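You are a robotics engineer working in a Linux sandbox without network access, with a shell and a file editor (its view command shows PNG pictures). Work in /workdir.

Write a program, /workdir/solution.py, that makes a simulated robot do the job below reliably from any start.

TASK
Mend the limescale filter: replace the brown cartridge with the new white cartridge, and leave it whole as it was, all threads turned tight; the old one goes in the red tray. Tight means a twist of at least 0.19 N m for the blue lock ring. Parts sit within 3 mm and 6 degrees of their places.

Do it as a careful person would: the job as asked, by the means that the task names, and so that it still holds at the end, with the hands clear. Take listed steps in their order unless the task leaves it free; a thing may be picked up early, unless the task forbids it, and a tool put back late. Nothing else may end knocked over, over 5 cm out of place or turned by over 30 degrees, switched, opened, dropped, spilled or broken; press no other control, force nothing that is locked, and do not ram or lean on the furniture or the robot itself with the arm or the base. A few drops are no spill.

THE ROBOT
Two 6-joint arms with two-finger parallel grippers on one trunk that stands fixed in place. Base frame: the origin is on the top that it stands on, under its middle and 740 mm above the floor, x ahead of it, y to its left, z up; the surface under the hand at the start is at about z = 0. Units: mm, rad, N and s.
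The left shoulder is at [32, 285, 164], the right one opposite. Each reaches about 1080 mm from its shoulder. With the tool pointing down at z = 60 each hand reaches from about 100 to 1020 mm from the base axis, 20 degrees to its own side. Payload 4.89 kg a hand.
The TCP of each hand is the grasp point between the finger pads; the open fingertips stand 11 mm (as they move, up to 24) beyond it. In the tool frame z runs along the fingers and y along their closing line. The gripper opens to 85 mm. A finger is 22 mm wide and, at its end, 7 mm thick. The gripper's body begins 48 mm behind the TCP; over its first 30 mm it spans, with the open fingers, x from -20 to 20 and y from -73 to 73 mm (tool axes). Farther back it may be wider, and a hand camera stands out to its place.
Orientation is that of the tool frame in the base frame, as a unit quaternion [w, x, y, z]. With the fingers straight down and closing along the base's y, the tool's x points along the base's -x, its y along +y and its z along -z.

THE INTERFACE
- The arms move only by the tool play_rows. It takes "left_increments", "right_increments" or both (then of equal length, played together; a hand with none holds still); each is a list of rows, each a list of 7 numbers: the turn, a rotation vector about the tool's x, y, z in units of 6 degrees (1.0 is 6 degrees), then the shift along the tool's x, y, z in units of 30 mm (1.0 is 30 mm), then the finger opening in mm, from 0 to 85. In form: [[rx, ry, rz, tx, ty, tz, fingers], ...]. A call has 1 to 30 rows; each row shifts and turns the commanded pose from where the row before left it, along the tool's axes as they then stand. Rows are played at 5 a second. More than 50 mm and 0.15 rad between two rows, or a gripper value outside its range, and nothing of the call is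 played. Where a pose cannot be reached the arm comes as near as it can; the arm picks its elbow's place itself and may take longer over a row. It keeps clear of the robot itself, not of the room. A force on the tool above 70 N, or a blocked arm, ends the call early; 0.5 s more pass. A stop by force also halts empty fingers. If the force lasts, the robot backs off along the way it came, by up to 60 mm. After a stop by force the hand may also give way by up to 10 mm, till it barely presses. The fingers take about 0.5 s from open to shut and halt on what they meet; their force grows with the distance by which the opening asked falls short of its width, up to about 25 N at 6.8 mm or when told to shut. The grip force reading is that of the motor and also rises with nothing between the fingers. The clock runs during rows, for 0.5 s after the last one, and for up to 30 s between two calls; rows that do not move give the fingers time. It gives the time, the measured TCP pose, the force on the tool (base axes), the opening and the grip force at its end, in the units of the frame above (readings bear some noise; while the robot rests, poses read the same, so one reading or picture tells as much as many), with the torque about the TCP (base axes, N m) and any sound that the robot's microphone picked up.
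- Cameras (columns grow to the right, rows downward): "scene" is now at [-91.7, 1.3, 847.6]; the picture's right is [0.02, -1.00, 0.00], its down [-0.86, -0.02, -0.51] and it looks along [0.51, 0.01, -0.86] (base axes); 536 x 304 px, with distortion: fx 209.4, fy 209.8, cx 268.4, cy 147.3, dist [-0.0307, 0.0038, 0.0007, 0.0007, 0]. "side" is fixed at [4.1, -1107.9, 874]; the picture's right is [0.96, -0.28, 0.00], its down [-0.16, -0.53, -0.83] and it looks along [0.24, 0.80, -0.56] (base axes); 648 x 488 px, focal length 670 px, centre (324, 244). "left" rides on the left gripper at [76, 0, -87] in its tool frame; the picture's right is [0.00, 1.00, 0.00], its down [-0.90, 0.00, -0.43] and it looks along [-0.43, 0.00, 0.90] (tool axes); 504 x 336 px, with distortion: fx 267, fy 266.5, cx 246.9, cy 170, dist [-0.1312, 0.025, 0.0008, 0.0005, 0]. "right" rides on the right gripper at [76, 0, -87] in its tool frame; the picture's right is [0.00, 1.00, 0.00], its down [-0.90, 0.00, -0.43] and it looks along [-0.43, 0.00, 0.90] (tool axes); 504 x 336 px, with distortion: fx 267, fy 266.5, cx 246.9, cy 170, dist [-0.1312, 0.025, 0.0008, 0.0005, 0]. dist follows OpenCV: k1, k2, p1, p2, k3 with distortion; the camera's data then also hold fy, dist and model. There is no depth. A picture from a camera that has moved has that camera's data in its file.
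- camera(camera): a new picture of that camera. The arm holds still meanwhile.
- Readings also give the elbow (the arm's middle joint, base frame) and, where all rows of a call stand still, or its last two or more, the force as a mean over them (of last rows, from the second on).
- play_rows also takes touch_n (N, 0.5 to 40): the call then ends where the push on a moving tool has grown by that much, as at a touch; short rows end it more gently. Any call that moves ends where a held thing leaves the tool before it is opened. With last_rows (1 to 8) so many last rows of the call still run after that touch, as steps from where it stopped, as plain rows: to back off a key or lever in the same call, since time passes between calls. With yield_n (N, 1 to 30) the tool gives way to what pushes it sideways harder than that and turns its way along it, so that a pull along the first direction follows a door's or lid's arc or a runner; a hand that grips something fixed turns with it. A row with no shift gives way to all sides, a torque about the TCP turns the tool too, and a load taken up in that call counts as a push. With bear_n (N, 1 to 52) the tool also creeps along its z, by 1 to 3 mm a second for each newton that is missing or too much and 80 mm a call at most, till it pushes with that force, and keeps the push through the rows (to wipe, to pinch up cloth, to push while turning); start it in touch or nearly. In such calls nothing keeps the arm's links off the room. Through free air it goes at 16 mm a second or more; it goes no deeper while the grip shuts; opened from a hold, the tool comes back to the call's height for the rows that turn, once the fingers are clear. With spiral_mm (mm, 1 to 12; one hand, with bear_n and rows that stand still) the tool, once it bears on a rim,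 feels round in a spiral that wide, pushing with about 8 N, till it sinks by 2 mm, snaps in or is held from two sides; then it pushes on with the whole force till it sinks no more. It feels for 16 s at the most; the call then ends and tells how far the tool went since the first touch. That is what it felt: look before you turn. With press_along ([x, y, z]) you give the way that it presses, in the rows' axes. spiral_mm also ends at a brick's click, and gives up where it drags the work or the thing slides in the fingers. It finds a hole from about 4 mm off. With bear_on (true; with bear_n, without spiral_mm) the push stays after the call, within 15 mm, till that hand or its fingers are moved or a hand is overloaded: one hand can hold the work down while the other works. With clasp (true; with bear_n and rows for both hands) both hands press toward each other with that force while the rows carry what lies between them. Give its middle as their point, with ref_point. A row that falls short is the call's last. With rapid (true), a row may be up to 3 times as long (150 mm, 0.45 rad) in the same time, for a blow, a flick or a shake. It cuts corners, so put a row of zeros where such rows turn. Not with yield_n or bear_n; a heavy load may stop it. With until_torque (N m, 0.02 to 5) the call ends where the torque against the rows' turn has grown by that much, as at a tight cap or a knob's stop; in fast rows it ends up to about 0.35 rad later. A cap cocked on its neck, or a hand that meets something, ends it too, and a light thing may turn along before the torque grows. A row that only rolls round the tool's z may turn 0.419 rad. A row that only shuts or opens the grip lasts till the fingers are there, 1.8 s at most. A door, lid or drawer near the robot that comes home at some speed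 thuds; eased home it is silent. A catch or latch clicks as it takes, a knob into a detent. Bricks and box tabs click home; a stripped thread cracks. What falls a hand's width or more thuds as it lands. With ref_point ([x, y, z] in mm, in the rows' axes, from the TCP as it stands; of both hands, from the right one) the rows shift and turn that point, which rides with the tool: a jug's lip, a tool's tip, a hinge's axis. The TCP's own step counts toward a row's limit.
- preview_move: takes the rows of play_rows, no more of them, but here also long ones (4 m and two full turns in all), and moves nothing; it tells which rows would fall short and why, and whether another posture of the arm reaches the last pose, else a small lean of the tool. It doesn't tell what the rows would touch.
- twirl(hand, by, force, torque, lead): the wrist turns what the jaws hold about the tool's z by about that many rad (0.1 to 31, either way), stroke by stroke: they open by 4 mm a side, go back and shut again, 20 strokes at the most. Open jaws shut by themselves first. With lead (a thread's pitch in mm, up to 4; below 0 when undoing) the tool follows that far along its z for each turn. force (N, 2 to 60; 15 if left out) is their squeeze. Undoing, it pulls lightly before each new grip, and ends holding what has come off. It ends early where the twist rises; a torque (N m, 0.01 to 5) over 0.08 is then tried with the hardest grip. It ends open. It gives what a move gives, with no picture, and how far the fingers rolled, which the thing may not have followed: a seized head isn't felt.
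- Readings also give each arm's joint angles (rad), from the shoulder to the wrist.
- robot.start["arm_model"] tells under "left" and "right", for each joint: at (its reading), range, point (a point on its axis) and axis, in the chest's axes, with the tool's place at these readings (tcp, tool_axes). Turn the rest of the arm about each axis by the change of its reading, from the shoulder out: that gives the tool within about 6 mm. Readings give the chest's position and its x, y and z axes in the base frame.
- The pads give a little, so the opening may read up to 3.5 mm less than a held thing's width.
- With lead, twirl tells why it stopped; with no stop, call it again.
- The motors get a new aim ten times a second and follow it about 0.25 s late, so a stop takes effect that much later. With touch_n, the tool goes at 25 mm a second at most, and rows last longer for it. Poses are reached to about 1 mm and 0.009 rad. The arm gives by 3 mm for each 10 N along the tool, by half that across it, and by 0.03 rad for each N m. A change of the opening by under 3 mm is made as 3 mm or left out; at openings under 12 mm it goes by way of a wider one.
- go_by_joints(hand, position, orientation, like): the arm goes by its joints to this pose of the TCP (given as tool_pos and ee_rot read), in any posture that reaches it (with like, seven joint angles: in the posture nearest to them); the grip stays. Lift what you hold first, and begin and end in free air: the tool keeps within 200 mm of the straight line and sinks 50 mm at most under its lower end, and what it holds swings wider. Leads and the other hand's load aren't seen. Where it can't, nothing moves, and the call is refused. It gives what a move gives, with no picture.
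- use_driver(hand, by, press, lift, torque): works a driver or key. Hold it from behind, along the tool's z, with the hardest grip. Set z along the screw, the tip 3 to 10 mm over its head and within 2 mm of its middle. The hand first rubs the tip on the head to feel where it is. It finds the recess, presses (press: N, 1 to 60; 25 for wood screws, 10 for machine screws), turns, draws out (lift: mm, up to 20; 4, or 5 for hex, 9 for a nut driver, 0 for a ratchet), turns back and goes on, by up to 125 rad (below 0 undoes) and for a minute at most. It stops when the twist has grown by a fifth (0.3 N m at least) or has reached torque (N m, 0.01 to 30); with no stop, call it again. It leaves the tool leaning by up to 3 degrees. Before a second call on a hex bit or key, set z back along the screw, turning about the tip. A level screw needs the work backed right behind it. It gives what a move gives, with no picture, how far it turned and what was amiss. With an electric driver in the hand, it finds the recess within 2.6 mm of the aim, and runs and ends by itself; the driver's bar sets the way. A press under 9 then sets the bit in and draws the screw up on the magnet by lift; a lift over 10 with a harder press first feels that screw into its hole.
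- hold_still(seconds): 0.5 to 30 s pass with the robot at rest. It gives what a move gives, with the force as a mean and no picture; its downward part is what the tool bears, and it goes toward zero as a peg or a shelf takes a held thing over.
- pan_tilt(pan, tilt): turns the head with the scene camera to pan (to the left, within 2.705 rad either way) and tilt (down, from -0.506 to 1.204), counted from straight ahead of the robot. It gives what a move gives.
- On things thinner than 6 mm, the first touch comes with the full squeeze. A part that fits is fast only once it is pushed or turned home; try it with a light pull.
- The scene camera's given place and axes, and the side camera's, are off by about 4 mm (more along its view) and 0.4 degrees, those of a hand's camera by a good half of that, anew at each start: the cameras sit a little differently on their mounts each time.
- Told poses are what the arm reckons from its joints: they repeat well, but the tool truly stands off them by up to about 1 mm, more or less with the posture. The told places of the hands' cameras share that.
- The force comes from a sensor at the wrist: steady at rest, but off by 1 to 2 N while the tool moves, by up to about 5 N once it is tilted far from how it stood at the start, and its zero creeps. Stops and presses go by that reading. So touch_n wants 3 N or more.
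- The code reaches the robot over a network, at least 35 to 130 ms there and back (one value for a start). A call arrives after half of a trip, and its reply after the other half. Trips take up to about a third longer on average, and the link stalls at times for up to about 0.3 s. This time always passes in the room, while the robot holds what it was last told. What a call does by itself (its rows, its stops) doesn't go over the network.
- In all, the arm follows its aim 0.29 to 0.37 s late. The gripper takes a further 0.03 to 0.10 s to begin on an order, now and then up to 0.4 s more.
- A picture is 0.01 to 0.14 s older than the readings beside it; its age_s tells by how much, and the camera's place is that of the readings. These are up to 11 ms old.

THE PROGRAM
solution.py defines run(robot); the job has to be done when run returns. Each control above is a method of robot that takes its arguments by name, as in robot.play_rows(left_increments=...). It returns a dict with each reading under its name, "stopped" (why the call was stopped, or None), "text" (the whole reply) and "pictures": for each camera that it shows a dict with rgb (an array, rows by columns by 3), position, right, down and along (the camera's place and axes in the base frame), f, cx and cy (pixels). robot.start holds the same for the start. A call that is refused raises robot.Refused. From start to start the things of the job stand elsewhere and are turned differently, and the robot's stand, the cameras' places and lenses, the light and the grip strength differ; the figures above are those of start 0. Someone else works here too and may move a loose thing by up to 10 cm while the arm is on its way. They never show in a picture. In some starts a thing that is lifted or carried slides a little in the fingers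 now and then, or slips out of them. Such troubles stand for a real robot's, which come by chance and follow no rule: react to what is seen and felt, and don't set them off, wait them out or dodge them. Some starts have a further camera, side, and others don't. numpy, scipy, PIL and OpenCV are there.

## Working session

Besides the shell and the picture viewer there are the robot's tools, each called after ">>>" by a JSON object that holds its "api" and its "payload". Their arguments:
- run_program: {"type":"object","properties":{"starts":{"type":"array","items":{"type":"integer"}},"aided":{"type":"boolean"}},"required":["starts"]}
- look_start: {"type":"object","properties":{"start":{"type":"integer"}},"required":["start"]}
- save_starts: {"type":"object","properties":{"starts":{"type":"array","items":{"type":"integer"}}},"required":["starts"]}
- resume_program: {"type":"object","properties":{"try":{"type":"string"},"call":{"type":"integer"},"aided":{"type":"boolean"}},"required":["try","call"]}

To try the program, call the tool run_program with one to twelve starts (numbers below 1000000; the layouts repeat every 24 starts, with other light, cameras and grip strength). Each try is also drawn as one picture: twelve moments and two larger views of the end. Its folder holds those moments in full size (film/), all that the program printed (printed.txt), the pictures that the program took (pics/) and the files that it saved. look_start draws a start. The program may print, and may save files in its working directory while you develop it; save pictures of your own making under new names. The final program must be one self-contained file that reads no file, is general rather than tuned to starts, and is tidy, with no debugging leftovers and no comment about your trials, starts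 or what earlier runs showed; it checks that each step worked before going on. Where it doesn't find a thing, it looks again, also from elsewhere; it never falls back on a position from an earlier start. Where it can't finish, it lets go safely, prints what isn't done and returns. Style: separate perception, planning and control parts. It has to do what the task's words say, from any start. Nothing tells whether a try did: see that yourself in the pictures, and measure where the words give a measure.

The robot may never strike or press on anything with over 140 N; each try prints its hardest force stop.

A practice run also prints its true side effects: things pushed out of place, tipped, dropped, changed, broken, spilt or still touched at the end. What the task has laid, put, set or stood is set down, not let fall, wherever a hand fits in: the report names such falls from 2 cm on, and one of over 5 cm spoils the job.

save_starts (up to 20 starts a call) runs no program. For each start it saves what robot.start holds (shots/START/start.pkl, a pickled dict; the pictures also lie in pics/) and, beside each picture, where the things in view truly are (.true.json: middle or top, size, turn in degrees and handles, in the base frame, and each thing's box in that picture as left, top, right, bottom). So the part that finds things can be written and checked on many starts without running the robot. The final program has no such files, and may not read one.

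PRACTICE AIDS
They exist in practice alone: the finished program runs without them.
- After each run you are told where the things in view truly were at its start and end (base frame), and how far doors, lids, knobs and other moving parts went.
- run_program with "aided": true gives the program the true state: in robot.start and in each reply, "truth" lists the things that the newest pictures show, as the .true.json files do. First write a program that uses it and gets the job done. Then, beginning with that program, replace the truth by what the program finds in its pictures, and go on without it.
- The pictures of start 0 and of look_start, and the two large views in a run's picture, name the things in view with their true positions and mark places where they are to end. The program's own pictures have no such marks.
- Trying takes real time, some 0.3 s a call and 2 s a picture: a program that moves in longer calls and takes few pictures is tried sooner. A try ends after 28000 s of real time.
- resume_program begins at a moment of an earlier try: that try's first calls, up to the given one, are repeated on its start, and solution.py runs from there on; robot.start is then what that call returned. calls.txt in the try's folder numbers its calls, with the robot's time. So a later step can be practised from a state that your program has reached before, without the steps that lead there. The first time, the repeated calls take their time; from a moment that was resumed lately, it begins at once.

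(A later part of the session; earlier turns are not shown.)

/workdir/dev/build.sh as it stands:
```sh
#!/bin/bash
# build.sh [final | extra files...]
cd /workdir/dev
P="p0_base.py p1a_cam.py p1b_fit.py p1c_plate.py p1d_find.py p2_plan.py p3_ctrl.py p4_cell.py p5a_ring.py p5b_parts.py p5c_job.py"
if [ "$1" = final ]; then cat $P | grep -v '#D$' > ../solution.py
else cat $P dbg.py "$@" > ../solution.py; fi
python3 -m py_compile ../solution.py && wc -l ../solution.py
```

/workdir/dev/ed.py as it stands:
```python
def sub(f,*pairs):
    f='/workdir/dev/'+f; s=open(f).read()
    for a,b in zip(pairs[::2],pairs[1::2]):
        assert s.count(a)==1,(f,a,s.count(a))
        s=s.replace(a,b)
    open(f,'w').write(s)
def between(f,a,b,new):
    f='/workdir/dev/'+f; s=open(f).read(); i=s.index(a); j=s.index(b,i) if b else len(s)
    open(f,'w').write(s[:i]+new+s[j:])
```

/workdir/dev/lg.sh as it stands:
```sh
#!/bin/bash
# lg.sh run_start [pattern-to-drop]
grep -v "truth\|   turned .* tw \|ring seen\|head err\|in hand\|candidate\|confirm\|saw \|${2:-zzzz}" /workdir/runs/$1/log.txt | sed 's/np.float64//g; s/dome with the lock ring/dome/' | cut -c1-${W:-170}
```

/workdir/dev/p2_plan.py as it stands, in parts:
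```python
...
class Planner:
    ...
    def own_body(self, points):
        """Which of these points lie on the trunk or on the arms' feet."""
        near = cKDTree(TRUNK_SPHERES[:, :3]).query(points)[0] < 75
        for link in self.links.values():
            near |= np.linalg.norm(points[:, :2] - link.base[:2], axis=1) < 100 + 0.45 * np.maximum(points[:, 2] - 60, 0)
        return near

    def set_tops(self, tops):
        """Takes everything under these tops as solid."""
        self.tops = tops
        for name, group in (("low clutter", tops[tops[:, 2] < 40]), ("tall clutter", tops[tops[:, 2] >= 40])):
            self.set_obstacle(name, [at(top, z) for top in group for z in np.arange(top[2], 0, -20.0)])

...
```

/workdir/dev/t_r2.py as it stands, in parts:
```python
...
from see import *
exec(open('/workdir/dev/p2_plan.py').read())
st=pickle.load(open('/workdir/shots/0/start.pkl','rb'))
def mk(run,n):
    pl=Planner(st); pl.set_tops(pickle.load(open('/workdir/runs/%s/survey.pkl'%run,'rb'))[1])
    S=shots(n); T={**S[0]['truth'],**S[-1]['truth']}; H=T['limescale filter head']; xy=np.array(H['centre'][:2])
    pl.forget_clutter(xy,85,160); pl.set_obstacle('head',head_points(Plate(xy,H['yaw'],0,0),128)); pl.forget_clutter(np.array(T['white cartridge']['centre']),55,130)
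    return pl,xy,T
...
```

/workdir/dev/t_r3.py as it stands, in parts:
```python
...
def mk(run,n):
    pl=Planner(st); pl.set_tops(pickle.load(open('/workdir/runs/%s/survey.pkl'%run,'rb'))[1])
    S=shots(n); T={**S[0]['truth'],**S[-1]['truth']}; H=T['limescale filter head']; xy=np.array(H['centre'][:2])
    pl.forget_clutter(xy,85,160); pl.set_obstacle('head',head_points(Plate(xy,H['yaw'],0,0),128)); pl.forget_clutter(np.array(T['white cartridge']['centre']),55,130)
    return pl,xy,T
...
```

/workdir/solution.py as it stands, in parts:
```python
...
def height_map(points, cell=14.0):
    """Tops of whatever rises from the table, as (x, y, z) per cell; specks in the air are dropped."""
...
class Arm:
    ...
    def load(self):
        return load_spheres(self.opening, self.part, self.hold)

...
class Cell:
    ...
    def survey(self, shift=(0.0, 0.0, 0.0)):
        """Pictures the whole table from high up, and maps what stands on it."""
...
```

```bash
cd /workdir/dev && cat > t_r4.py <<'EOF'
from t_r3 import *
pl,xy,T=mk('021_start14',14)
t=pl.tops[pl.tops[:,2]>=40]
tree=cKDTree(t); _,g=connected_components(tree.sparse_distance_matrix(tree,60),directed=False)
for k in range(g.max()+1): print(k,(g==k).sum(),t[g==k].min(0),t[g==k].max(0))
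for k,v in T.items(): print(k,v.get('centre'),v.get('size'))
EOF
python3 t_r4.py; ls /workdir/runs/021_start14/ /workdir/runs/021_start14/pics | head -50; cat t_m.py
```

```text
0 85 [-315.  553.   49.] [-175.  777.   63.]
1 119 [-287. -189.   49.] [-63. 133. 203.]
2 1 [-175.  805.   49.] [-175.  805.   49.]
3 1 [-161.  483.   49.] [-161.  483.   49.]
4 1 [-77. 189.  49.] [-77. 189.  49.]
5 1 [ -21. -707.   49.] [ -21. -707.   49.]
6 12 [-21. 105.  49.] [ 63. 231.  63.]
7 2 [ 77. -21.  49.] [ 91. -21.  49.]
8 1 [133. 609.  49.] [133. 609.  49.]
9 2 [ 147. -175.   49.] [ 161. -161.   49.]
10 9 [203. 539.  49.] [273. 595.  91.]
11 68 [ 217. -581.   49.] [ 357. -441.   63.]
12 3 [217. 483. 133.] [231. 497. 161.]
limescale filter head [77.0, -125.0, 29.0] [120.0, 80.0, 58.0]
white cartridge [310.0, -118.0, 14.0] [28.0, 28.0, 76.0]
clear filter dome [77.0, -125.0, 85.0] [44.0, 44.0, 86.0]
blue lock ring [77.0, -125.0, 52.0] [58.0, 58.0, 18.0]
brown cartridge [77.0, -125.0, 80.0] [28.0, 28.0, 76.0]
scale scrap None [124.0, 124.0]
blue pyjama top [296.0, -506.0, 23.0] None
yellow soap [474.0, 57.0, 11.0] [43.0, 43.0, 22.0]
cartridge stand [397.0, -164.0, 10.0] [100.0, 100.0, 20.0]
limescale filter leaflet [-255.0, -6.0, 133.0] [420.0, 193.0, 265.0]
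red tray [-4.0, 194.0, 15.0] [130.0, 130.0, 30.0]
/workdir/runs/021_start14/:
calls.txt
film
film.png
log.txt
pics
printed.txt
solution.py
survey.pkl

/workdir/runs/021_start14/pics:
000_left.json
000_left.png
000_right.json
000_right.png
000_scene.json
000_scene.png
000_side.json
000_side.png
018_scene.json
018_scene.png
026_right.json
026_right.png
032_right.json
032_right.png
037_right.json
037_right.png
041_right.json
041_right.png
046_right.json
046_right.png
052_right.json
052_right.png
058_right.json
058_right.png
061_right.json
061_right.png
067_right.json
067_right.png
081_left.json
081_left.png
086_left.json
086_left.png
092_left.json
092_left.png
098_left.json
098_left.png
101_left.json
101_left.png
107_left.json
import sys,pickle; sys.path.insert(0,'/workdir/dev')
from see import *
ims=[]
for r in sys.argv[1:]:
    n=int(r.split('start')[1])%24; P,tops=pickle.load(open('/workdir/runs/%s/survey.pkl'%r,'rb'))
    im=np.zeros((330,430,3),np.uint8); k=.3
    def px(p): return (int(215-p[1]*k),int(235-p[0]*k))
    for p in P[::40]:
        if p[2]<12: cv2.circle(im,px(p),0,(45,45,45),-1)
    tops=tops[np.argsort(tops[:,2])]
    col=cv2.applyColorMap(np.clip(tops[:,2]/340*235+20,0,255).astype(np.uint8)[:,None],cv2.COLORMAP_TURBO)[:,0,::-1]
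    for p,c in zip(tops,col): cv2.circle(im,px(p),2,tuple(int(x) for x in c),-1)
    S=shots(n); T={**S[0]['truth'],**S[-1]['truth']}
    if 'limescale filter leaflet' in T:
        t=T['limescale filter leaflet']; u=toward(t['yaw']); v=toward(t['yaw']+90)
        cv2.polylines(im,[np.array([px(at(t['centre'],0)+a*u+b*v) for a,b in((-210,-96),(210,-96),(210,96),(-210,96))])],True,(255,255,255))
    for key,c in (('limescale filter head',(255,255,0)),('white cartridge',(0,255,0)),('red tray',(255,0,0))): cv2.circle(im,px(T[key]['centre']),12,c)
    for b in ((0,0),(60,420),(60,-420)): cv2.circle(im,px(b),20,(160,160,160))
    cv2.putText(im,r,(5,15),0,.5,(255,255,255)); ims.append(im)
sheet(ims,3)
```

```bash
cd /workdir/dev && python3 t_m.py 021_start14 021_start2 021_start20 && python3 - <<'EOF'
import cv2,glob,numpy as np
fs=sorted(glob.glob('/workdir/runs/021_start14/pics/*.png'))
print([f.split('/')[-1] for f in fs])
a=cv2.imread('/workdir/pics/m.png')
ims=[cv2.resize(cv2.imread('/workdir/runs/021_start14/pics/'+f),(430,287)) for f in ('000_side.png','018_scene.png','081_left.png')]
cv2.imwrite('/workdir/pics/m.png',np.vstack([a,np.hstack(ims)]))
EOF
```

```text
['000_left.png', '000_right.png', '000_scene.png', '000_side.png', '018_scene.png', '026_right.png', '032_right.png', '037_right.png', '041_right.png', '046_right.png', '052_right.png', '058_right.png', '061_right.png', '067_right.png', '081_left.png', '086_left.png', '092_left.png', '098_left.png', '101_left.png', '107_left.png', '112_left.png', '116_left.png', '119_left.png', '125_left.png', '128_left.png', '132_left.png', '137_left.png', '143_left.png', '146_left.png', '153_left.png', '157_left.png', '160_left.png', '163_left.png', '169_left.png', '172_left.png', '179_left.png']
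```

View /workdir/pics/m.png

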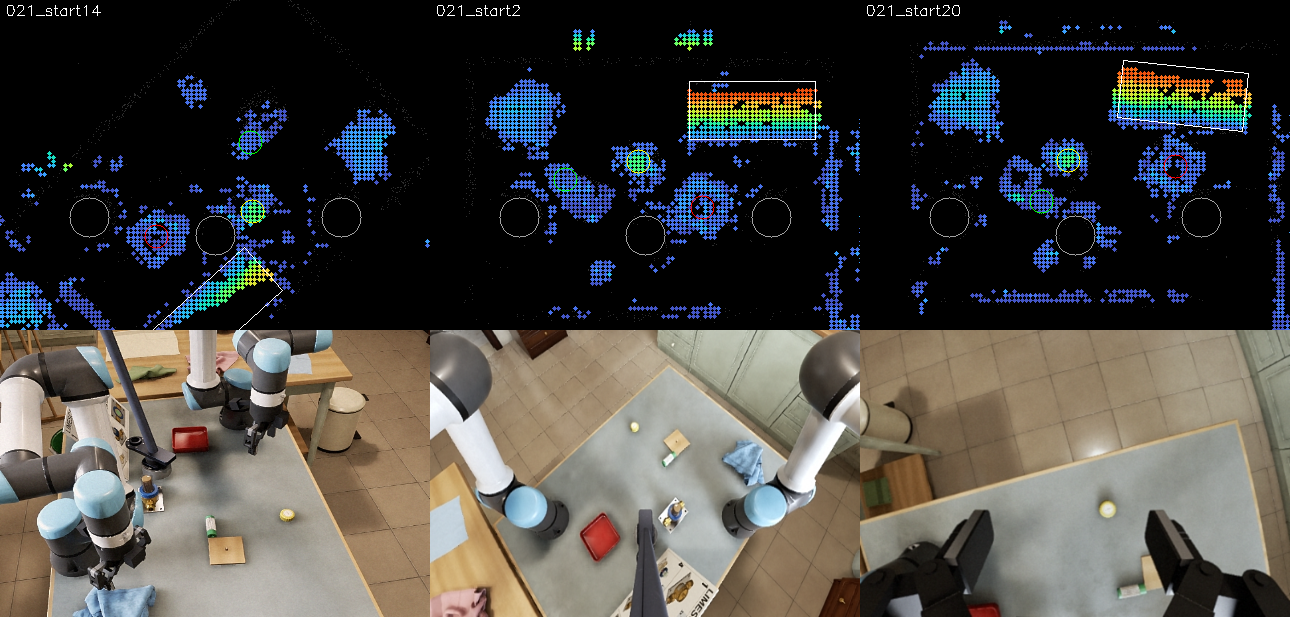

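```bash
cd /workdir/dev && python3 - <<'EOF'
from ed import *
sub('p2_plan.py','''        """Which of these points lie on the trunk or on the arms' feet."""''','''        """Which of these points lie on the trunk, on the arms' feet or in the sweep of their shoulders."""''',
'''< 100 + 0.45 * np.maximum(points[:, 2] - 60, 0)''','''< np.where(points[:, 2] > 70, 225.0, 100.0)''')
s=open('t_r2.py').read().replace("pl.set_tops(pickle.load(open('/workdir/runs/%s/survey.pkl'%run,'rb'))[1])","P=pickle.load(open('/workdir/runs/%s/survey.pkl'%run,'rb'))[0]; pl.set_tops(height_map(P[~pl.own_body(P)]))"); open('t_r2.py','w').write(s)
EOF
python3 t_r2.py; ./build.sh
cat > lint.py <<'EOF'
import ast,builtins,re,sys
src=open('/workdir/solution.py').read(); tree=ast.parse(src)
defined=set(dir(builtins))
for n in ast.walk(tree):
    if isinstance(n,(ast.FunctionDef,ast.ClassDef)): defined.add(n.name)
    elif isinstance(n,ast.Name) and isinstance(n.ctx,ast.Store): defined.add(n.id)
    elif isinstance(n,ast.arg): defined.add(n.arg)
    elif isinstance(n,ast.alias): defined.add((n.asname or n.name).split('.')[0])
    elif isinstance(n,ast.ExceptHandler) and n.name: defined.add(n.name)
print('undefined',{n.id for n in ast.walk(tree) if isinstance(n,ast.Name) and n.id not in defined})
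words=re.findall(r'\w+',src)
names=[n.name for n in ast.walk(tree) if isinstance(n,(ast.FunctionDef,ast.ClassDef))]+[t.id for n in tree.body if isinstance(n,ast.Assign) for x in n.targets for t in ast.walk(x) if isinstance(t,ast.Name)]
print('unused',[n for n in names if words.count(n)<2])
attrs={n.attr for n in ast.walk(tree) if isinstance(n,ast.Attribute) and isinstance(n.ctx,ast.Store)}|defined
own={n.attr for n in ast.walk(tree) if isinstance(n,ast.Attribute) and isinstance(n.ctx,ast.Load) and ((isinstance(n.value,ast.Name) and n.value.id in('self','cell','arm','parts','hand','planner','link','job')) or (isinstance(n.value,ast.Attribute) and n.value.attr in('cell','arm','parts','planner')))}
print('attrs',own-attrs)
print('long',[i+1 for i,l in enumerate(src.split('\n')) if len(l)>130 and not l.endswith('#D')])
EOF
python3 lint.py
```

```text
rest elbow [[150.38 527.8  588.22]] shoulder [[126.48 540.94 164.1 ]] heading 151.20483155736392
left ends [14.23 48.  ] len 77 room 18.530345244806753 0.0s
left ends [14.31 48.  ] len 65 room 14.9494440802331 0.7s
right ends [139.54  33.18] len 33 room 33.17609133637083 0.0s
right ends [48.   33.18] len 72 room 30.734468126038728 1.0s
[23, 22]
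[15, 22]
1870 ../solution.py
undefined set()
unused ['run', '__getattr__']
attrs {'append'}
long [1319, 1851, 1857]
```

>>> {"api": "run_program", "payload": {"starts": [26,27,44,38], "aided": true}}

```text
start 26: the program ran to its end; ended at 1032 s after 768 calls; force stops 0; side effects: none; picture: runs/022_start26/film.png
truly, at the start (base frame, mm): limescale filter head middle [244.0, 21.0, 29.0], turned -117.0 degrees; white cartridge middle [185.0, 265.0, 14.0], turned 147.0 degrees; clear filter dome middle [244.0, 21.0, 85.0], turned -117.0 degrees; blue lock ring middle [244.0, 21.0, 52.0], turned -117.0 degrees; brown cartridge middle [244.0, 21.0, 80.0], turned -117.0 degrees; scale scrap top [92.0, -193.0, 4.0], turned -121.0 degrees; blue pyjama top middle [399.0, 418.0, 23.0], its own corners (two of the hem, then the upper outer ends) [[310.0, 398.0, 2.0], [380.0, 339.0, 15.0], [454.0, 330.0, 11.0], [364.0, 519.0, 1.0]], the middle of its top edge [506.0, 384.0, 14.0], 24% lying open; limescale filter leaflet middle [416.0, -358.0, 133.0], turned -90.0 degrees
truly, at the end (base frame, mm): limescale filter head middle [245.0, 22.0, 29.0], turned -118.0 degrees; white cartridge middle [245.0, 22.0, 80.0], turned 133.0 degrees; clear filter dome middle [245.0, 23.0, 85.0], turned -110.0 degrees; blue lock ring middle [245.0, 22.0, 52.0], turned -49.0 degrees; brown cartridge middle [93.0, -194.0, 42.0], turned -117.0 degrees; scale scrap top [92.0, -193.0, 4.0], turned -121.0 degrees; muddy handkerchief middle [-403.0, -782.0, 21.0], its own corners [[-283.0, -702.0, 21.0], [-476.0, -662.0, 21.0], [-517.0, -857.0, 21.0], [-324.0, -897.0, 21.0]], 100% lying open; damp guest towel middle [-48.0, -822.0, 35.0], its own corners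 [[43.0, -791.0, 23.0], [-56.0, -736.0, 23.0], [-206.0, -914.0, 23.0], [49.0, -928.0, 24.0]], 49% lying open
Done.

start 27: the program ran to its end; ended at 815 s after 588 calls; force stops 0; side effects: none; picture: runs/022_start27/film.png
truly, at the start (base frame, mm): limescale filter head middle [174.0, 39.0, 29.0], turned -67.0 degrees; white cartridge middle [220.0, 312.0, 14.0], turned 27.0 degrees; clear filter dome middle [174.0, 39.0, 85.0], turned -67.0 degrees; blue lock ring middle [174.0, 39.0, 52.0], turned -67.0 degrees; brown cartridge middle [174.0, 39.0, 80.0], turned -67.0 degrees; scale scrap top [275.0, -156.0, 4.0], turned -60.0 degrees; blue pyjama top middle [499.0, 468.0, 23.0], its own corners (two of the hem, then the upper outer ends) [[410.0, 448.0, 2.0], [480.0, 389.0, 15.0], [554.0, 380.0, 11.0], [464.0, 569.0, 1.0]], the middle of its top edge [606.0, 434.0, 14.0], 24% lying open; limescale filter leaflet middle [542.0, -322.0, 133.0], turned -96.0 degrees; cartridge stand middle [237.0, 221.0, 10.0], turned -61.0 degrees; red tray middle [275.0, -156.0, 15.0], turned -60.0 degrees
truly, at the end (base frame, mm): limescale filter head middle [173.0, 37.0, 29.0], turned -66.0 degrees; white cartridge middle [378.0, -12.0, 14.0], turned -150.0 degrees; clear filter dome middle [299.0, 70.0, 43.0], turned -65.0 degrees; blue lock ring middle [299.0, 70.0, 10.0], turned 66.0 degrees; brown cartridge middle [274.0, -158.0, 42.0], turned -66.0 degrees; scale scrap top [275.0, -156.0, 4.0], turned -60.0 degrees; muddy handkerchief middle [-303.0, -732.0, 21.0], its own corners [[-183.0, -652.0, 21.0], [-376.0, -612.0, 21.0], [-417.0, -807.0, 21.0], [-224.0, -847.0, 21.0]], 100% lying open
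Stopped: the white cartridge could not be picked up. Not done: fit the white cartridge, put the dome back, tighten the lock ring, clear the hands.

start 44: the program ran to its end; ended at 1237 s after 950 calls; force stops 0; side effects: none; picture: runs/022_start44/film.png
truly, at the start (base frame, mm): limescale filter head middle [250.0, 23.0, 29.0], turned -106.0 degrees; white cartridge middle [112.0, 113.0, 14.0], turned 161.0 degrees; clear filter dome middle [250.0, 23.0, 85.0], turned -106.0 degrees; blue lock ring middle [250.0, 23.0, 52.0], turned -106.0 degrees; brown cartridge middle [250.0, 23.0, 80.0], turned -106.0 degrees; scale scrap top [229.0, -335.0, 4.0], turned -122.0 degrees; limescale filter leaflet middle [464.0, -360.0, 133.0], turned -96.0 degrees; blue pyjama top middle [449.0, 368.0, 23.0], its own corners (two of the hem, then the upper outer ends) [[360.0, 348.0, 2.0], [430.0, 289.0, 15.0], [504.0, 280.0, 11.0], [414.0, 469.0, 1.0]], the middle of its top edge [556.0, 334.0, 14.0], 24% lying open
truly, at the end (base frame, mm): limescale filter head middle [249.0, 25.0, 29.0], turned -104.0 degrees; white cartridge middle [413.0, 138.0, 14.0], turned 166.0 degrees; clear filter dome middle [380.0, 22.0, 43.0], turned -104.0 degrees; blue lock ring middle [381.0, 23.0, 10.0], turned -11.0 degrees; brown cartridge middle [228.0, -335.0, 42.0], turned -96.0 degrees; scale scrap top [229.0, -335.0, 4.0], turned -122.0 degrees; muddy handkerchief middle [-353.0, -832.0, 21.0], its own corners [[-233.0, -752.0, 21.0], [-426.0, -712.0, 21.0], [-467.0, -907.0, 21.0], [-274.0, -947.0, 21.0]], 100% lying open
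Stopped: the white cartridge could not be picked up. Not done: fit the white cartridge, put the dome back, tighten the lock ring, clear the hands.

start 38: the program ran to its end; ended at 1275 s after 996 calls; force stops 0; side effects: none; picture: runs/022_start38/film.png
truly, at the start (base frame, mm): limescale filter head middle [77.0, -125.0, 29.0], turned 133.0 degrees; white cartridge middle [310.0, -118.0, 14.0], turned 40.0 degrees; clear filter dome middle [77.0, -125.0, 85.0], turned 133.0 degrees; blue lock ring middle [77.0, -125.0, 52.0], turned 133.0 degrees; brown cartridge middle [77.0, -125.0, 80.0], turned 133.0 degrees; scale scrap top [-4.0, 194.0, 4.0], turned 130.0 degrees; yellow soap middle [474.0, 57.0, 11.0], turned 144.0 degrees; cartridge stand middle [397.0, -164.0, 10.0], turned 129.0 degrees; blue pyjama top middle [296.0, -506.0, 23.0], its own corners (two of the hem, then the upper outer ends) [[345.0, -430.0, 2.0], [254.0, -438.0, 15.0], [195.0, -484.0, 11.0], [393.0, -553.0, 1.0]], the middle of its top edge [197.0, -559.0, 14.0], 24% lying open
truly, at the end (base frame, mm): limescale filter head middle [83.0, -121.0, 29.0], turned 133.0 degrees; white cartridge middle [82.0, -121.0, 80.0], turned 46.0 degrees; clear filter dome middle [82.0, -121.0, 85.0], turned 132.0 degrees; blue lock ring middle [83.0, -121.0, 52.0], turned 173.0 degrees; brown cartridge middle [-5.0, 193.0, 42.0], turned 135.0 degrees; scale scrap top [-4.0, 194.0, 4.0], turned 130.0 degrees; damp guest towel middle [-265.0, 685.0, 35.0], its own corners [[-307.0, 599.0, 23.0], [-198.0, 631.0, 23.0], [-218.0, 862.0, 23.0], [-408.0, 692.0, 24.0]], 49% lying open
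Done.
```

```bash
cd /workdir && dev/lg.sh 022_start27 | tail -60
```

```text
245  361 set down dome True dz 0.2 [0.  0.6 0.6]
247  364 == put the brown cartridge in the red tray
257  377 gripped brown cartridge left w 27.2 yaw 45 [-0.6 58.   0.1] F [0.4 0.2 0. ] off [-0.4 -0.5  0. ]
264  386    tray seen [-1.3 -1.2 15. ]
271  395 set down brown cartridge True dz 0.2 [ 0.  -0.1 -0.2]
279  403 in tray? [ 275.  -156.4   38.4] [ 273.7 -157.2    4. ]
279  403 == fit the white cartridge
284  422       settle [0.3 2.1 1.8]
290  440       settle [ 4.4 -0.4 -0.4]
308  458       settle [ 0.9 -0.7  1. ]
310  459 calibrated right 5 [1.1, -0.94, 4.18, -0.03, 0.08, 0.16] worst 0.40 err [1.  0.6]
319  472 gripped white cartridge right w 26.9 yaw 118 [-12.8  38.1 -91.2] F [-0.3 -0.1  0.7] off [-0.1  0.4  0.1]
320  474 spot [378.3 -12.9   0. ]
323  480       settle [-2.7 -0.8 -1.3]
327  485 set down white cartridge True dz 0.7 [0.9 1.1 0.2]
341  502 gripped white cartridge right w 26.9 yaw 119 [-12.8  37.5 -91.9] F [0.6 0.6 1. ] off [ 0.2 -0.1 -0.3]
342  503 spot [378.3 -12.9   0. ]
349  512 set down white cartridge True dz 1.1 [0.  0.4 0.6]
361  526 gripped white cartridge right w 27.2 yaw 119 [-13.8  37.4 -92.2] F [0.7 0.4 1.1] off [-0.3 -0.3  0.5]
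362  528 spot [378.3 -12.9   0. ]
369  536 set down white cartridge True dz 2.6 [0.2 0.2 1.4]
381  550 gripped white cartridge right w 27.2 yaw 119 [-14.   38.1 -92.2] F [0.8 0.7 0.7] off [-0.8  0.2  0.7]
382  552    stop right stopped in row 5 (right hand): the held thing left the tool; the commanded pose is now the measured one [377.6 -11.8  99.7] [ 0.4  0.1 -0.4]
382  552 SLIPPED white cartridge [377.6 -11.8  99.7]
392  564 found white cartridge Sighting(foot=array([392.2, -48.9,  14.2]), axis=array([-0.5,  0.9, -0. ]), support=(0.7913043478260869))
403  578 gripped white cartridge right w 26.9 yaw 119 [-13.2  37.4 -92. ] F [0.7 0.3 0.4] off [ 0.5  0.  -0. ]
404  580 spot [378.3 -12.9   0. ]
411  589 set down white cartridge True dz 1.3 [0.6 0.5 1.4]
425  605 gripped white cartridge right w 26.9 yaw 120 [-13.   37.7 -92.3] F [0.9 0.4 0.8] off [ 0.5  0.4 -0.4]
426  607 spot [378.3 -12.9   0. ]
431  613 set down white cartridge True dz 3.1 [0.  0.2 1.2]
444  628 gripped white cartridge right w 26.9 yaw 119 [-13.4  37.6 -92.6] F [0.3 0.2 1. ] off [-0.   0.  -0.1]
445  629 spot [378.3 -12.9   0. ]
452  638 set down white cartridge True dz 4.9 [1.1 0.3 1.2]
453  638    hold changed [-13.4  37.6 -92.6] [-15.9  38.1 -91.6]
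463  650 gripped white cartridge right w 26.9 yaw 119 [-13.6  37.5 -92.4] F [0.2 0.6 1. ] off [0.5 0.2 0.1]
464  652 spot [378.3 -12.9   0. ]
467  654    hold changed [-13.6  37.5 -92.4] [-16.4  37.2 -91.7]
469  658 set down white cartridge True dz 5.0 [0.4 0.3 0.9]
484  675 gripped white cartridge right w 26.9 yaw 119 [-12.6  37.9 -92. ] F [0.3 0.2 0.8] off [ 0.1  0.4 -0.4]
485  676 spot [378.3 -12.9   0. ]
490  683 set down white cartridge True dz 0.9 [0.8 0.4 0.2]
500  696 gripped white cartridge right w 27.2 yaw 119 [-13.9  37.8 -92.4] F [0.4 0.2 0.5] off [0.1 0.3 0.6]
501  697 spot [378.3 -12.9   0. ]
506  704 set down white cartridge True dz 2.6 [0.6 1.1 0.9]
520  720 gripped white cartridge right w 26.9 yaw 119 [-13.8  38.1 -92.3] F [0.2 0.7 0.8] off [0.3 0.8 0.5]
521  721 spot [378.3 -12.9   0. ]
526  728 set down white cartridge True dz 2.4 [1.3 0.7 1. ]
538  742 gripped white cartridge right w 26.4 yaw 119 [-13.5  37.7 -92.3] F [ 1.  0. -0.] off [-0.1  0.   0.3]
539  744 spot [378.3 -12.9   0. ]
544  751 set down white cartridge True dz 1.9 [0.7 0.8 0.9]
554  763 gripped white cartridge right w 26.9 yaw 119 [-13.3  37.7 -92.5] F [1.1 0.7 0.9] off [-0.2  0.1 -0. ]
555  765 spot [378.3 -12.9   0. ]
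562  773 set down white cartridge True dz 2.2 [ 1.2 -0.1  0.6]
572  786 gripped white cartridge right w 26.9 yaw 119 [-13.2  37.5 -92.6] F [0.4 0.8 0.8] off [-0.1 -0.1 -0.1]
573  787 spot [378.3 -12.9   0. ]
576  789    hold changed [-13.2  37.5 -92.6] [-16.   38.1 -91. ]
578  793 set down white cartridge True dz 4.7 [0.8 1.1 0.3]
581  796 TROUBLE the white cartridge could not be picked up
587  814       settle [-6.   1.3 -5.2]
```

```bash
cd /workdir && dev/lg.sh 022_start38 | cut -c1-150
```

```text
  0    0 == find the parts
  6   12       settle [0.2 0.4 1.5]
 19   46       settle [ 0.9 -1.8 -1.3]
 59   87       settle [-0.5  1.1  2. ]
133  164 found white cartridge Sighting(foot=array([ 333.9, -147.4,   15.2]), axis=array([-0.6,  0.8, -0. ]), support=(0.6956521739130435))
139  171 == undo the lock ring
161  196 calibrated left 5 [0.61, -0.38, 1.64, 0.01, -0.02, 0.02] worst 0.19 err [-0.1  0.3]
164  202 ring window left 7.5 37.5
171  211 F [-0.4  4.3 25.6] w 57.5
172  212    break 0.38 [-0.5  2.8 26.1]
474  568    pull 1.1
475  569 == set the dome aside
481  589       settle [2.3 0.4 1.1]
507  625 calibrated right 5 [1.31, 0.46, -0.14, 0.03, 0.03, 0.09] worst 0.24 err [-0.3  0.1]
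516  636 gripped dome right w 36.8 yaw 90 [ 0.1 62.7 -0.2] F [ 0.6 -0.6  1. ] off [-0.6  0.1 -0.3]
518  642 spot [192.9  -9.3   0. ]
525  652 set down dome True dz 0.3 [0.6 0.2 1.3]
527  654 == put the brown cartridge in the red tray
533  672       settle [0.7 0.1 2.4]
539  692       settle [-8.4 -0.  -2.5]
547  702 gripped brown cartridge left w 26.9 yaw 90 [ 0.3 57.8 -0.2] F [-0.7 -0.2  0.7] off [-0.4  0.3 -0.2]
552  713       settle [2.8 1.5 1. ]
554  714    tray seen [-0.3 -0.2 15. ]
559  721 set down brown cartridge True dz 0.3 [-1.   0.4  0.8]
565  726 in tray? [ -4.9 195.   38.8] [ -4.1 193.6   4. ]
565  726 == fit the white cartridge
569  738       settle [-2.5 -3.  -0.8]
575  746 gripped white cartridge left w 27.6 yaw -50 [11.1 57.5 75.7] F [-1.4  0.5  1.2] off [ 0.2  0.2 -0.2]
576  748 spot [332.7  14.5   0. ]
583  758 set down white cartridge True dz 2.5 [ 3.1 -2.4  4.3]
590  776       settle [7.3 4.8 2. ]
596  794       settle [-2.7 -1.6 -6.4]
602  802 gripped white cartridge right w 27.6 yaw -120 [ 0.5 57.7  0. ] F [ 0.1 -0.1  0.9] off [-0.6 -0.  -0.3]
606  809       settle [-0.1 -0.1  2.3]
610  815 lower white cartridge short -0.1 F [ 0.2 -0.2  1.1]
618  823    on head? white cartridge -0.7 sup 0.90
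618  823 == put the dome back
621  826       settle [-0.5 -0.5 -1.4]
629  836 gripped dome right w 38.0 yaw -105 [-0.4 62.8  0. ] F [ 0.3 -0.1  0.8] off [ 0.6  0.3 -0.2]
633  842       settle [1.4 0.2 0.6]
635  842    hold changed [-0.4 62.8  0. ] [-0.5 60.8 -2. ]
638  854 lower dome short 7.7 F [ 0.6  0.3 -1.8]
639  856    again short 2.0 F [0.5 0.1 1.5]
645  861    on head? dome 6.7 sup 0.67
645  861 == tighten the lock ring
654  872       settle [-1.6  0.2 -0.1]
655  873 ring window right 7.5 37.5
950 1213    turned 1050 [0.0, 0.1, 0.15, 0.19, 0.14, 0.17, 0.2, 0.22, 0.19] twist 0.07
968 1233    turned 1070 [0.0, 0.11, 0.18, 0.3, 0.33, 0.46] twist 0.28
983 1250    turned 1078 [0.0, 0.34, 0.45] twist 0.38
990 1257    on head? dome 1.4 sup 0.54
990 1257 == clear the hands
995 1274       settle [1.3 1.3 3.7]
```

```bash
cd /workdir && for r in 022_start26 022_start27 022_start44 022_start38; do echo $r; grep "ring seen\| F \[.* w \|break\|twist\|pull" runs/$r/log.txt | sed 's/np.float64//g; s/array//g' | cut -c1-190; grep "turned .* tw " runs/$r/log.txt | awk '{printf "%s ", $NF=="True"||$NF=="False" ? $(NF-1) : $NF}'; echo; done
```

```text
022_start26
173  227    ring seen (([1.6, 0. ]), 'sup 0.75') axis err [ 1.1 -0.3] plate (([ 1.6, -0.4]), 2, '0.3')
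179  236 F [-1.9 -2.  22.9] w 56.4
180  237    break 0.37 [-1.1 -3.2 18.7]
266  383    pull 1.0
429  605    ring seen (([-0.2,  0.3]), 'sup 0.73') axis err [ 0.7 -0.7] plate None
460  643    turned 89 [0.0, 0.06, 0.04, 0.11, 0.07, 0.13, 0.13, 0.09, 0.12, 0.1, 0.14] twist 0.01
490  679    turned 181 [0.0, 0.02, 0.01, 0.09, 0.03, 0.04, 0.04, 0.04, 0.04, 0.08, 0.07] twist 0.04
520  716    turned 268 [0.0, 0.05, 0.07, 0.11, 0.04, 0.07, 0.1, 0.11, 0.09, 0.11, 0.08] twist 0.04
550  752    turned 357 [0.0, 0.07, 0.06, 0.05, 0.07, 0.07, 0.09, 0.1, 0.06, 0.1, 0.13] twist 0.05
580  788    turned 450 [0.0, 0.03, 0.07, 0.02, 0.08, 0.1, 0.08, 0.08, 0.05, 0.08, 0.12] twist 0.03
618  840    turned 655 [0.0, 0.06, 0.09, 0.13, 0.12, 0.1, 0.15, 0.09, 0.1, 0.11, 0.11] twist 0.06
648  876    turned 741 [0.0, 0.05, 0.12, 0.08, 0.1, 0.12, 0.09, 0.12, 0.12, 0.15, 0.14] twist 0.03
679  917    turned 864 [0.0, 0.06, 0.12, 0.12, 0.11, 0.22, 0.2, 0.24, 0.29, 0.32, 0.3] twist 0.04
710  955    turned 976 [0.0, 0.13, 0.14, 0.15, 0.19, 0.26, 0.29, 0.29, 0.31, 0.33, 0.34] twist 0.03
740  990    turned 1070 [0.0, 0.09, 0.07, 0.09, 0.08, 0.09, 0.16, 0.29, 0.26, 0.3, 0.28] twist 0.30
755 1008    turned 1078 [0.0, 0.34, 0.67] twist 0.51
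] 8.7] 8.7] 6.4] 8.9] 5.6] 9.1] 8.8] 8.6] 9.3] 1.3] 1.2] 0.8] 0.9] 0.6] 17.2] ] 1.6] 1.3] 1.8] 2.5] 
022_start27
146  183    ring seen (([-1.1, -0.6]), 'sup 0.67') axis err [-0.6 -0.8] plate (([-0.6, -0.4]), 2, '-0.5')
152  192 F [ 4.   2.6 20.3] w 55.9
153  194    break 0.33 [ 3.4  1.3 20.9]
223  330    pull 0.9
12.6] ] 13.4] 12.9] 12.3] 13.5] 12.8] 12.9] 
022_start44
178  258    ring seen (([ 0.5, -0.1]), 'sup 0.76') axis err [-0.1  0.2] plate (([0.1, 0. ]), 2, '0.1')
184  268 F [-2.7  3.  22.3] w 57.6
185  269    break 0.37 [-3.   1.2 22.6]
279  422    pull 0.7
10.7] 11.3] 11.9] 11.1] 9.6] 9.2] 11.2] 10.1] 9.9] 10.1] 11.7] 
022_start38
165  202    ring seen (([0.2, 0.3]), 'sup 0.75') axis err [-0.1  0.3] plate None
171  211 F [-0.4  4.3 25.6] w 57.5
172  212    break 0.38 [-0.5  2.8 26.1]
474  568    pull 1.1
656  873    ring seen (([ 0.1, -0.3]), 'sup 0.76') axis err [-0.3 -0.2] plate (([-0.2, -0.5]), 3, '0.4')
950 1213    turned 1050 [0.0, 0.1, 0.15, 0.19, 0.14, 0.17, 0.2, 0.22, 0.19] twist 0.07
968 1233    turned 1070 [0.0, 0.11, 0.18, 0.3, 0.33, 0.46] twist 0.28
983 1250    turned 1078 [0.0, 0.34, 0.45] twist 0.38
13.6] 14.9] 13.9] 13.7] 14.2] 13.2] 13.4] 14.6] 14.1] 14.2] 14.2] 14.1] 14.2] 13.1] 13.9] 13.7] 13.5] ] 13.2] 13.3] ] 13.4] 13.4] 12.7] 12.9] 13.3] 13.6] 13.6] 13.3] 14.8] 14.6] 13.8] 14.3] 13.4] 13.4] ] 13.5] 14.6] 14.9] 16.4] 16.1] 15.8] 15.7] 15.2] 16.2] 14.6] 15.6] 18.9] 15.6] 14.9] 15.5] 16.7] 15.4] 15.9] 15.2] 15.4] ] 16.3] ] 15.9] 16.1] 15.7] 16.4] 15.5] 15.4] 15.8] 15.9] 15.8] 15.1] 15.1] 19.5] 
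```

```bash
cd /workdir && dev/lg.sh 022_start26 "settle\|twist" | cut -c1-150 | tail -28;  dev/lg.sh 022_start44 "settle" | grep -v "spot\|gripped white\|set down white" | cut -c1-150 | tail
```

```text
301  432    tray seen [ 1.4 -0.9 15. ]
308  441 set down brown cartridge True dz 0.2 [ 0.3 -0.3  0.6]
314  446 in tray? [  93.1 -194.5   42.2] [  93.2 -193.9    4. ]
314  446 == fit the white cartridge
323  460 gripped white cartridge right w 27.2 yaw 56 [ -7.4  39.4 -83.1] F [ 0.4 -0.5  0.4] off [-0.1  0.4  0.2]
324  461 spot [384.8 101.6   0. ]
326  465    stop right stopped in row 10 (right hand): the held thing left the tool; the commanded pose is now the measured one [368.7 122.   98.9] [ 
326  465 SLIPPED white cartridge [368.7 122.   98.9]
338  478 found white cartridge Sighting(foot=array([314.1,  97.7,  15.7]), axis=array([ 0.5,  0.8, -0. ]), support=(0.7844827586206896))
349  491 gripped white cartridge right w 27.5 yaw 59 [-10.   66.9 -45.1] F [-1.4 -0.9  0.5] off [-0.3 -0.   0.4]
350  493 spot [350.1 133.5   0. ]
357  504 set down white cartridge True dz 1.3 [2.7 1.6 0. ]
367  517 gripped white cartridge right w 27.2 yaw 0 [ 0.3 57.9  0.3] F [ 0.4 -0.4  0.5] off [ 0.1  0.4 -0.1]
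377  530 lower white cartridge short 1.1 F [0.5 0.1 0.5]
385  536    on head? white cartridge 0.0 sup 0.50
385  536 == put the dome back
396  550 gripped dome right w 36.7 yaw 0 [ 0.2 62.6  0.2] F [ 0.6 -0.   0.3] off [ 0.2  0.3 -0.4]
402  555    hold changed [ 0.2 62.6  0.2] [  0.1 100.3   1.5]
405  567 lower dome short 6.8 F [ 0.3 -0.3 -0.9]
406  569    again short 3.6 F [ 0.  -0.1  0.3]
407  569    hold changed [  0.1 100.3   1.5] [ 0.2 97.6  1.8]
408  585 SLIPPED dome [250.4  24.7 151.3]
415  594    on head? dome 6.9 sup 0.62
420  596    on head? dome 6.6 sup 0.67
420  596 == tighten the lock ring
428  605 ring window right 15.0 120.0
762 1015    on head? dome -0.1 sup 0.58
762 1015 == clear the hands
535  738    stop left stopped in row 5 (left hand): the held thing left the tool; the commanded pose is now the measured one [411.3 138.6 103.6] [ 0. 
535  738 SLIPPED white cartridge [411.3 138.6 103.6]
547  750 found white cartridge Sighting(foot=array([400. , 180.7,  15.2]), axis=array([-0.2, -1. , -0. ]), support=(0.7739130434782608))
637  857    stop left stopped in row 5 (left hand): the held thing left the tool; the commanded pose is now the measured one [410.5 138.7 102.8] [-0.8
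637  857 SLIPPED white cartridge [410.5 138.7 102.8]
645  866 found white cartridge Sighting(foot=array([419.7, 172.1,  15.7]), axis=array([-0.2, -1. , -0. ]), support=(0.782608695652174))
750  990    stop left stopped in row 1 (left hand): the held thing left the tool; the commanded pose is now the measured one [410.2 139.5  50.4] [-0.2
750  990 SLIPPED white cartridge [410.2 139.5  50.4]
760 1002 found white cartridge Sighting(foot=array([422.4, 182.2,  15.4]), axis=array([-0.3, -1. , -0. ]), support=(0.782608695652174))
944 1221 TROUBLE the white cartridge could not be picked up
```

```bash
cd /workdir && awk '$1>=385 && $1<=420' runs/022_start26/log.txt | sed 's/np.float64//g; s/dome with the lock ring/dome/' | cut -c1-170; sed -n '396,409p' runs/022_start26/calls.txt | cut -c1-200; grep "in hand" runs/022_start27/log.txt | cut -c1-150 | head -24
```

```text
385  536    on head? white cartridge 0.0 sup 0.50
385  536 == put the dome back
390  541 saw dome err [0.1 0.  0.2] support 0.90
396  550       truth blue lock ring [358.0, -41.0, 10.0] yaw -32.0 tilt 1
396  550 gripped dome right w 36.7 yaw 0 [ 0.2 62.6  0.2] F [ 0.6 -0.   0.3] off [ 0.2  0.3 -0.4]
397  551       truth clear filter dome [362.0, -42.0, 44.0] yaw -103.0 tilt 3
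397  551       truth blue lock ring [361.0, -41.0, 12.0] yaw -33.0 tilt 6
398  551       truth blue lock ring [361.0, -42.0, 11.0] yaw -33.0 tilt 3
399  553       truth clear filter dome [294.0, 22.0, 161.0] yaw -103.0 tilt 3
399  553       truth blue lock ring [293.0, 21.0, 128.0] yaw -33.0 tilt 3
401  555       truth blue lock ring [292.0, 22.0, 128.0] yaw -33.0 tilt 3
402  555 in hand dome [ 0.2 62.6  0.2] -> [  0.1 100.3   1.5] true centre [-2.4  0.  59.5]
402  555    hold changed [ 0.2 62.6  0.2] [  0.1 100.3   1.5]
402  555 head err [ 0.7 -0.4] yaw 242.3 4
403  557       truth clear filter dome [248.0, 22.0, 168.0] yaw -103.0 tilt 4
403  557       truth blue lock ring [246.0, 22.0, 134.0] yaw -33.0 tilt 4
404  563       truth clear filter dome [248.0, 22.0, 114.0] yaw -103.0 tilt 4
404  563       truth blue lock ring [246.0, 22.0, 81.0] yaw -33.0 tilt 4
405  567       truth clear filter dome [248.0, 22.0, 89.0] yaw -103.0 tilt 3
405  567       truth blue lock ring [246.0, 22.0, 57.0] yaw -33.0 tilt 0
405  567 lower dome short 6.8 F [ 0.3 -0.3 -0.9]
406  569       truth clear filter dome [248.0, 22.0, 86.0] yaw -103.0 tilt 3
406  569    again short 3.6 F [ 0.  -0.1  0.3]
407  569 in hand dome [  0.1 100.3   1.5] -> [ 0.2 97.6  1.8] true centre [-3.4 -0.1 59.8]
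407  569    hold changed [  0.1 100.3   1.5] [ 0.2 97.6  1.8]
408  585       truth white cartridge [248.0, 24.0, 81.0] yaw 134.0 tilt 5
408  585       truth clear filter dome [248.0, 25.0, 87.0] yaw -110.0 tilt 6
408  585 SLIPPED dome [250.4  24.7 151.3]
409  586       truth white cartridge [246.0, 22.0, 80.0] yaw 133.0 tilt 0
409  586       truth clear filter dome [245.0, 23.0, 85.0] yaw -110.0 tilt 0
415  594    on head? dome 6.9 sup 0.62
420  596    on head? dome 6.6 sup 0.67
420  596 == tighten the lock ring
396 549.6 s play_rows
397 550.8 s play_rows
398 550.9 s preview_move
399 553.1 s play_rows
400 554.2 s hold_still
401 555.0 s play_rows
402 555.1 s camera
403 556.8 s play_rows
404 563.4 s play_rows
405 567.1 s play_rows
406 568.7 s play_rows
407 568.7 s camera
408 584.8 s play_rows
409 586.2 s play_rows
243  357 in hand dome with the lock ring [-0.4 62.5  0.1] -> [-0.4 61.  -0.5] true centre [-1.8 -0.  19.6]
269  390 in hand brown cartridge [-0.6 58.   0.1] -> [-0.6 57.7  0.6] true centre [-1.1 -0.9 19.9]
325  481 in hand white cartridge [-12.8  38.1 -91.2] -> [-12.3  38.8 -90.7] true centre [ 1.2  0.5 12.6]
347  507 in hand white cartridge [-12.8  37.5 -91.9] -> [-12.8  37.9 -90.8] true centre [ 0.2  0.4 13. ]
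367  532 in hand white cartridge [-13.8  37.4 -92.2] -> [-14.   37.2 -91. ] true centre [-0.8  0.1 14.4]
409  584 in hand white cartridge [-13.2  37.4 -92. ] -> [-13.3  37.9 -90.9] true centre [ 0.1  0.6 13.6]
429  609 in hand white cartridge [-13.   37.7 -92.3] -> [-14.8  38.2 -91.3] true centre [-0.4  0.2 15.1]
432  613 in hand white cartridge [-13.   37.7 -92.3] -> [-14.3  37.9 -91.5] true centre [-0.3  1.  15.1]
450  633 in hand white cartridge [-13.4  37.6 -92.6] -> [-14.3  38.2 -91. ] true centre [-0.  -0.1 14.4]
453  638 in hand white cartridge [-13.4  37.6 -92.6] -> [-15.9  38.1 -91.6] true centre [-0.3  1.  16.9]
467  654 in hand white cartridge [-13.6  37.5 -92.4] -> [-16.4  37.2 -91.7] true centre [-0.4  0.6 16.8]
470  658 in hand white cartridge [-16.4  37.2 -91.7] -> [-16.3  37.6 -91.6] true centre [-0.2  0.7 17. ]
488  678 in hand white cartridge [-12.6  37.9 -92. ] -> [-12.6  37.8 -91.1] true centre [-0.2 -0.  12.8]
504  699 in hand white cartridge [-13.9  37.8 -92.4] -> [-14.2  37.8 -91.2] true centre [-0.3  0.8 15.1]
524  723 in hand white cartridge [-13.8  38.1 -92.3] -> [-14.2  38.3 -91.2] true centre [ 0.1  0.2 14.5]
542  746 in hand white cartridge [-13.5  37.7 -92.3] -> [-13.7  38.5 -91. ] true centre [ 0.1 -0.1 13.9]
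560  769 in hand white cartridge [-13.3  37.7 -92.5] -> [-13.4  38.1 -91.2] true centre [ 0.5  0.3 14. ]
576  789 in hand white cartridge [-13.2  37.5 -92.6] -> [-16.   38.1 -91. ] true centre [ 0.3  0.2 16.8]
579  793 in hand white cartridge [-16.   38.1 -91. ] -> [-16.3  37.8 -91.2] true centre [ 0.2  0.6 16.7]
```

```bash
cd /workdir && ls runs/022_start26/pics | awk -F_ '$1>=390 && $1<=412' | grep png; cat runs/022_start26/printed.txt | tail; cat dev/mont.py
```

```text
397_right.png
406_right.png
Done.
import sys
from PIL import Image, ImageDraw
out, cols, scale = sys.argv[1], int(sys.argv[2]), float(sys.argv[3])
fs = sys.argv[4:]
ims=[Image.open(f).convert('RGB') for f in fs]
w=int(max(i.width for i in ims)*scale); h=int(max(i.height for i in ims)*scale)
W=Image.new('RGB',(w*cols,h*((len(ims)+cols-1)//cols)))
for k,(f,im) in enumerate(zip(fs,ims)):
    im=im.resize((int(im.width*scale),int(im.height*scale)),Image.LANCZOS)
    ImageDraw.Draw(im).text((3,3),f[-34:],fill=(255,255,0))
    W.paste(im,((k%cols)*w,(k//cols)*h))
W.save(out)
```

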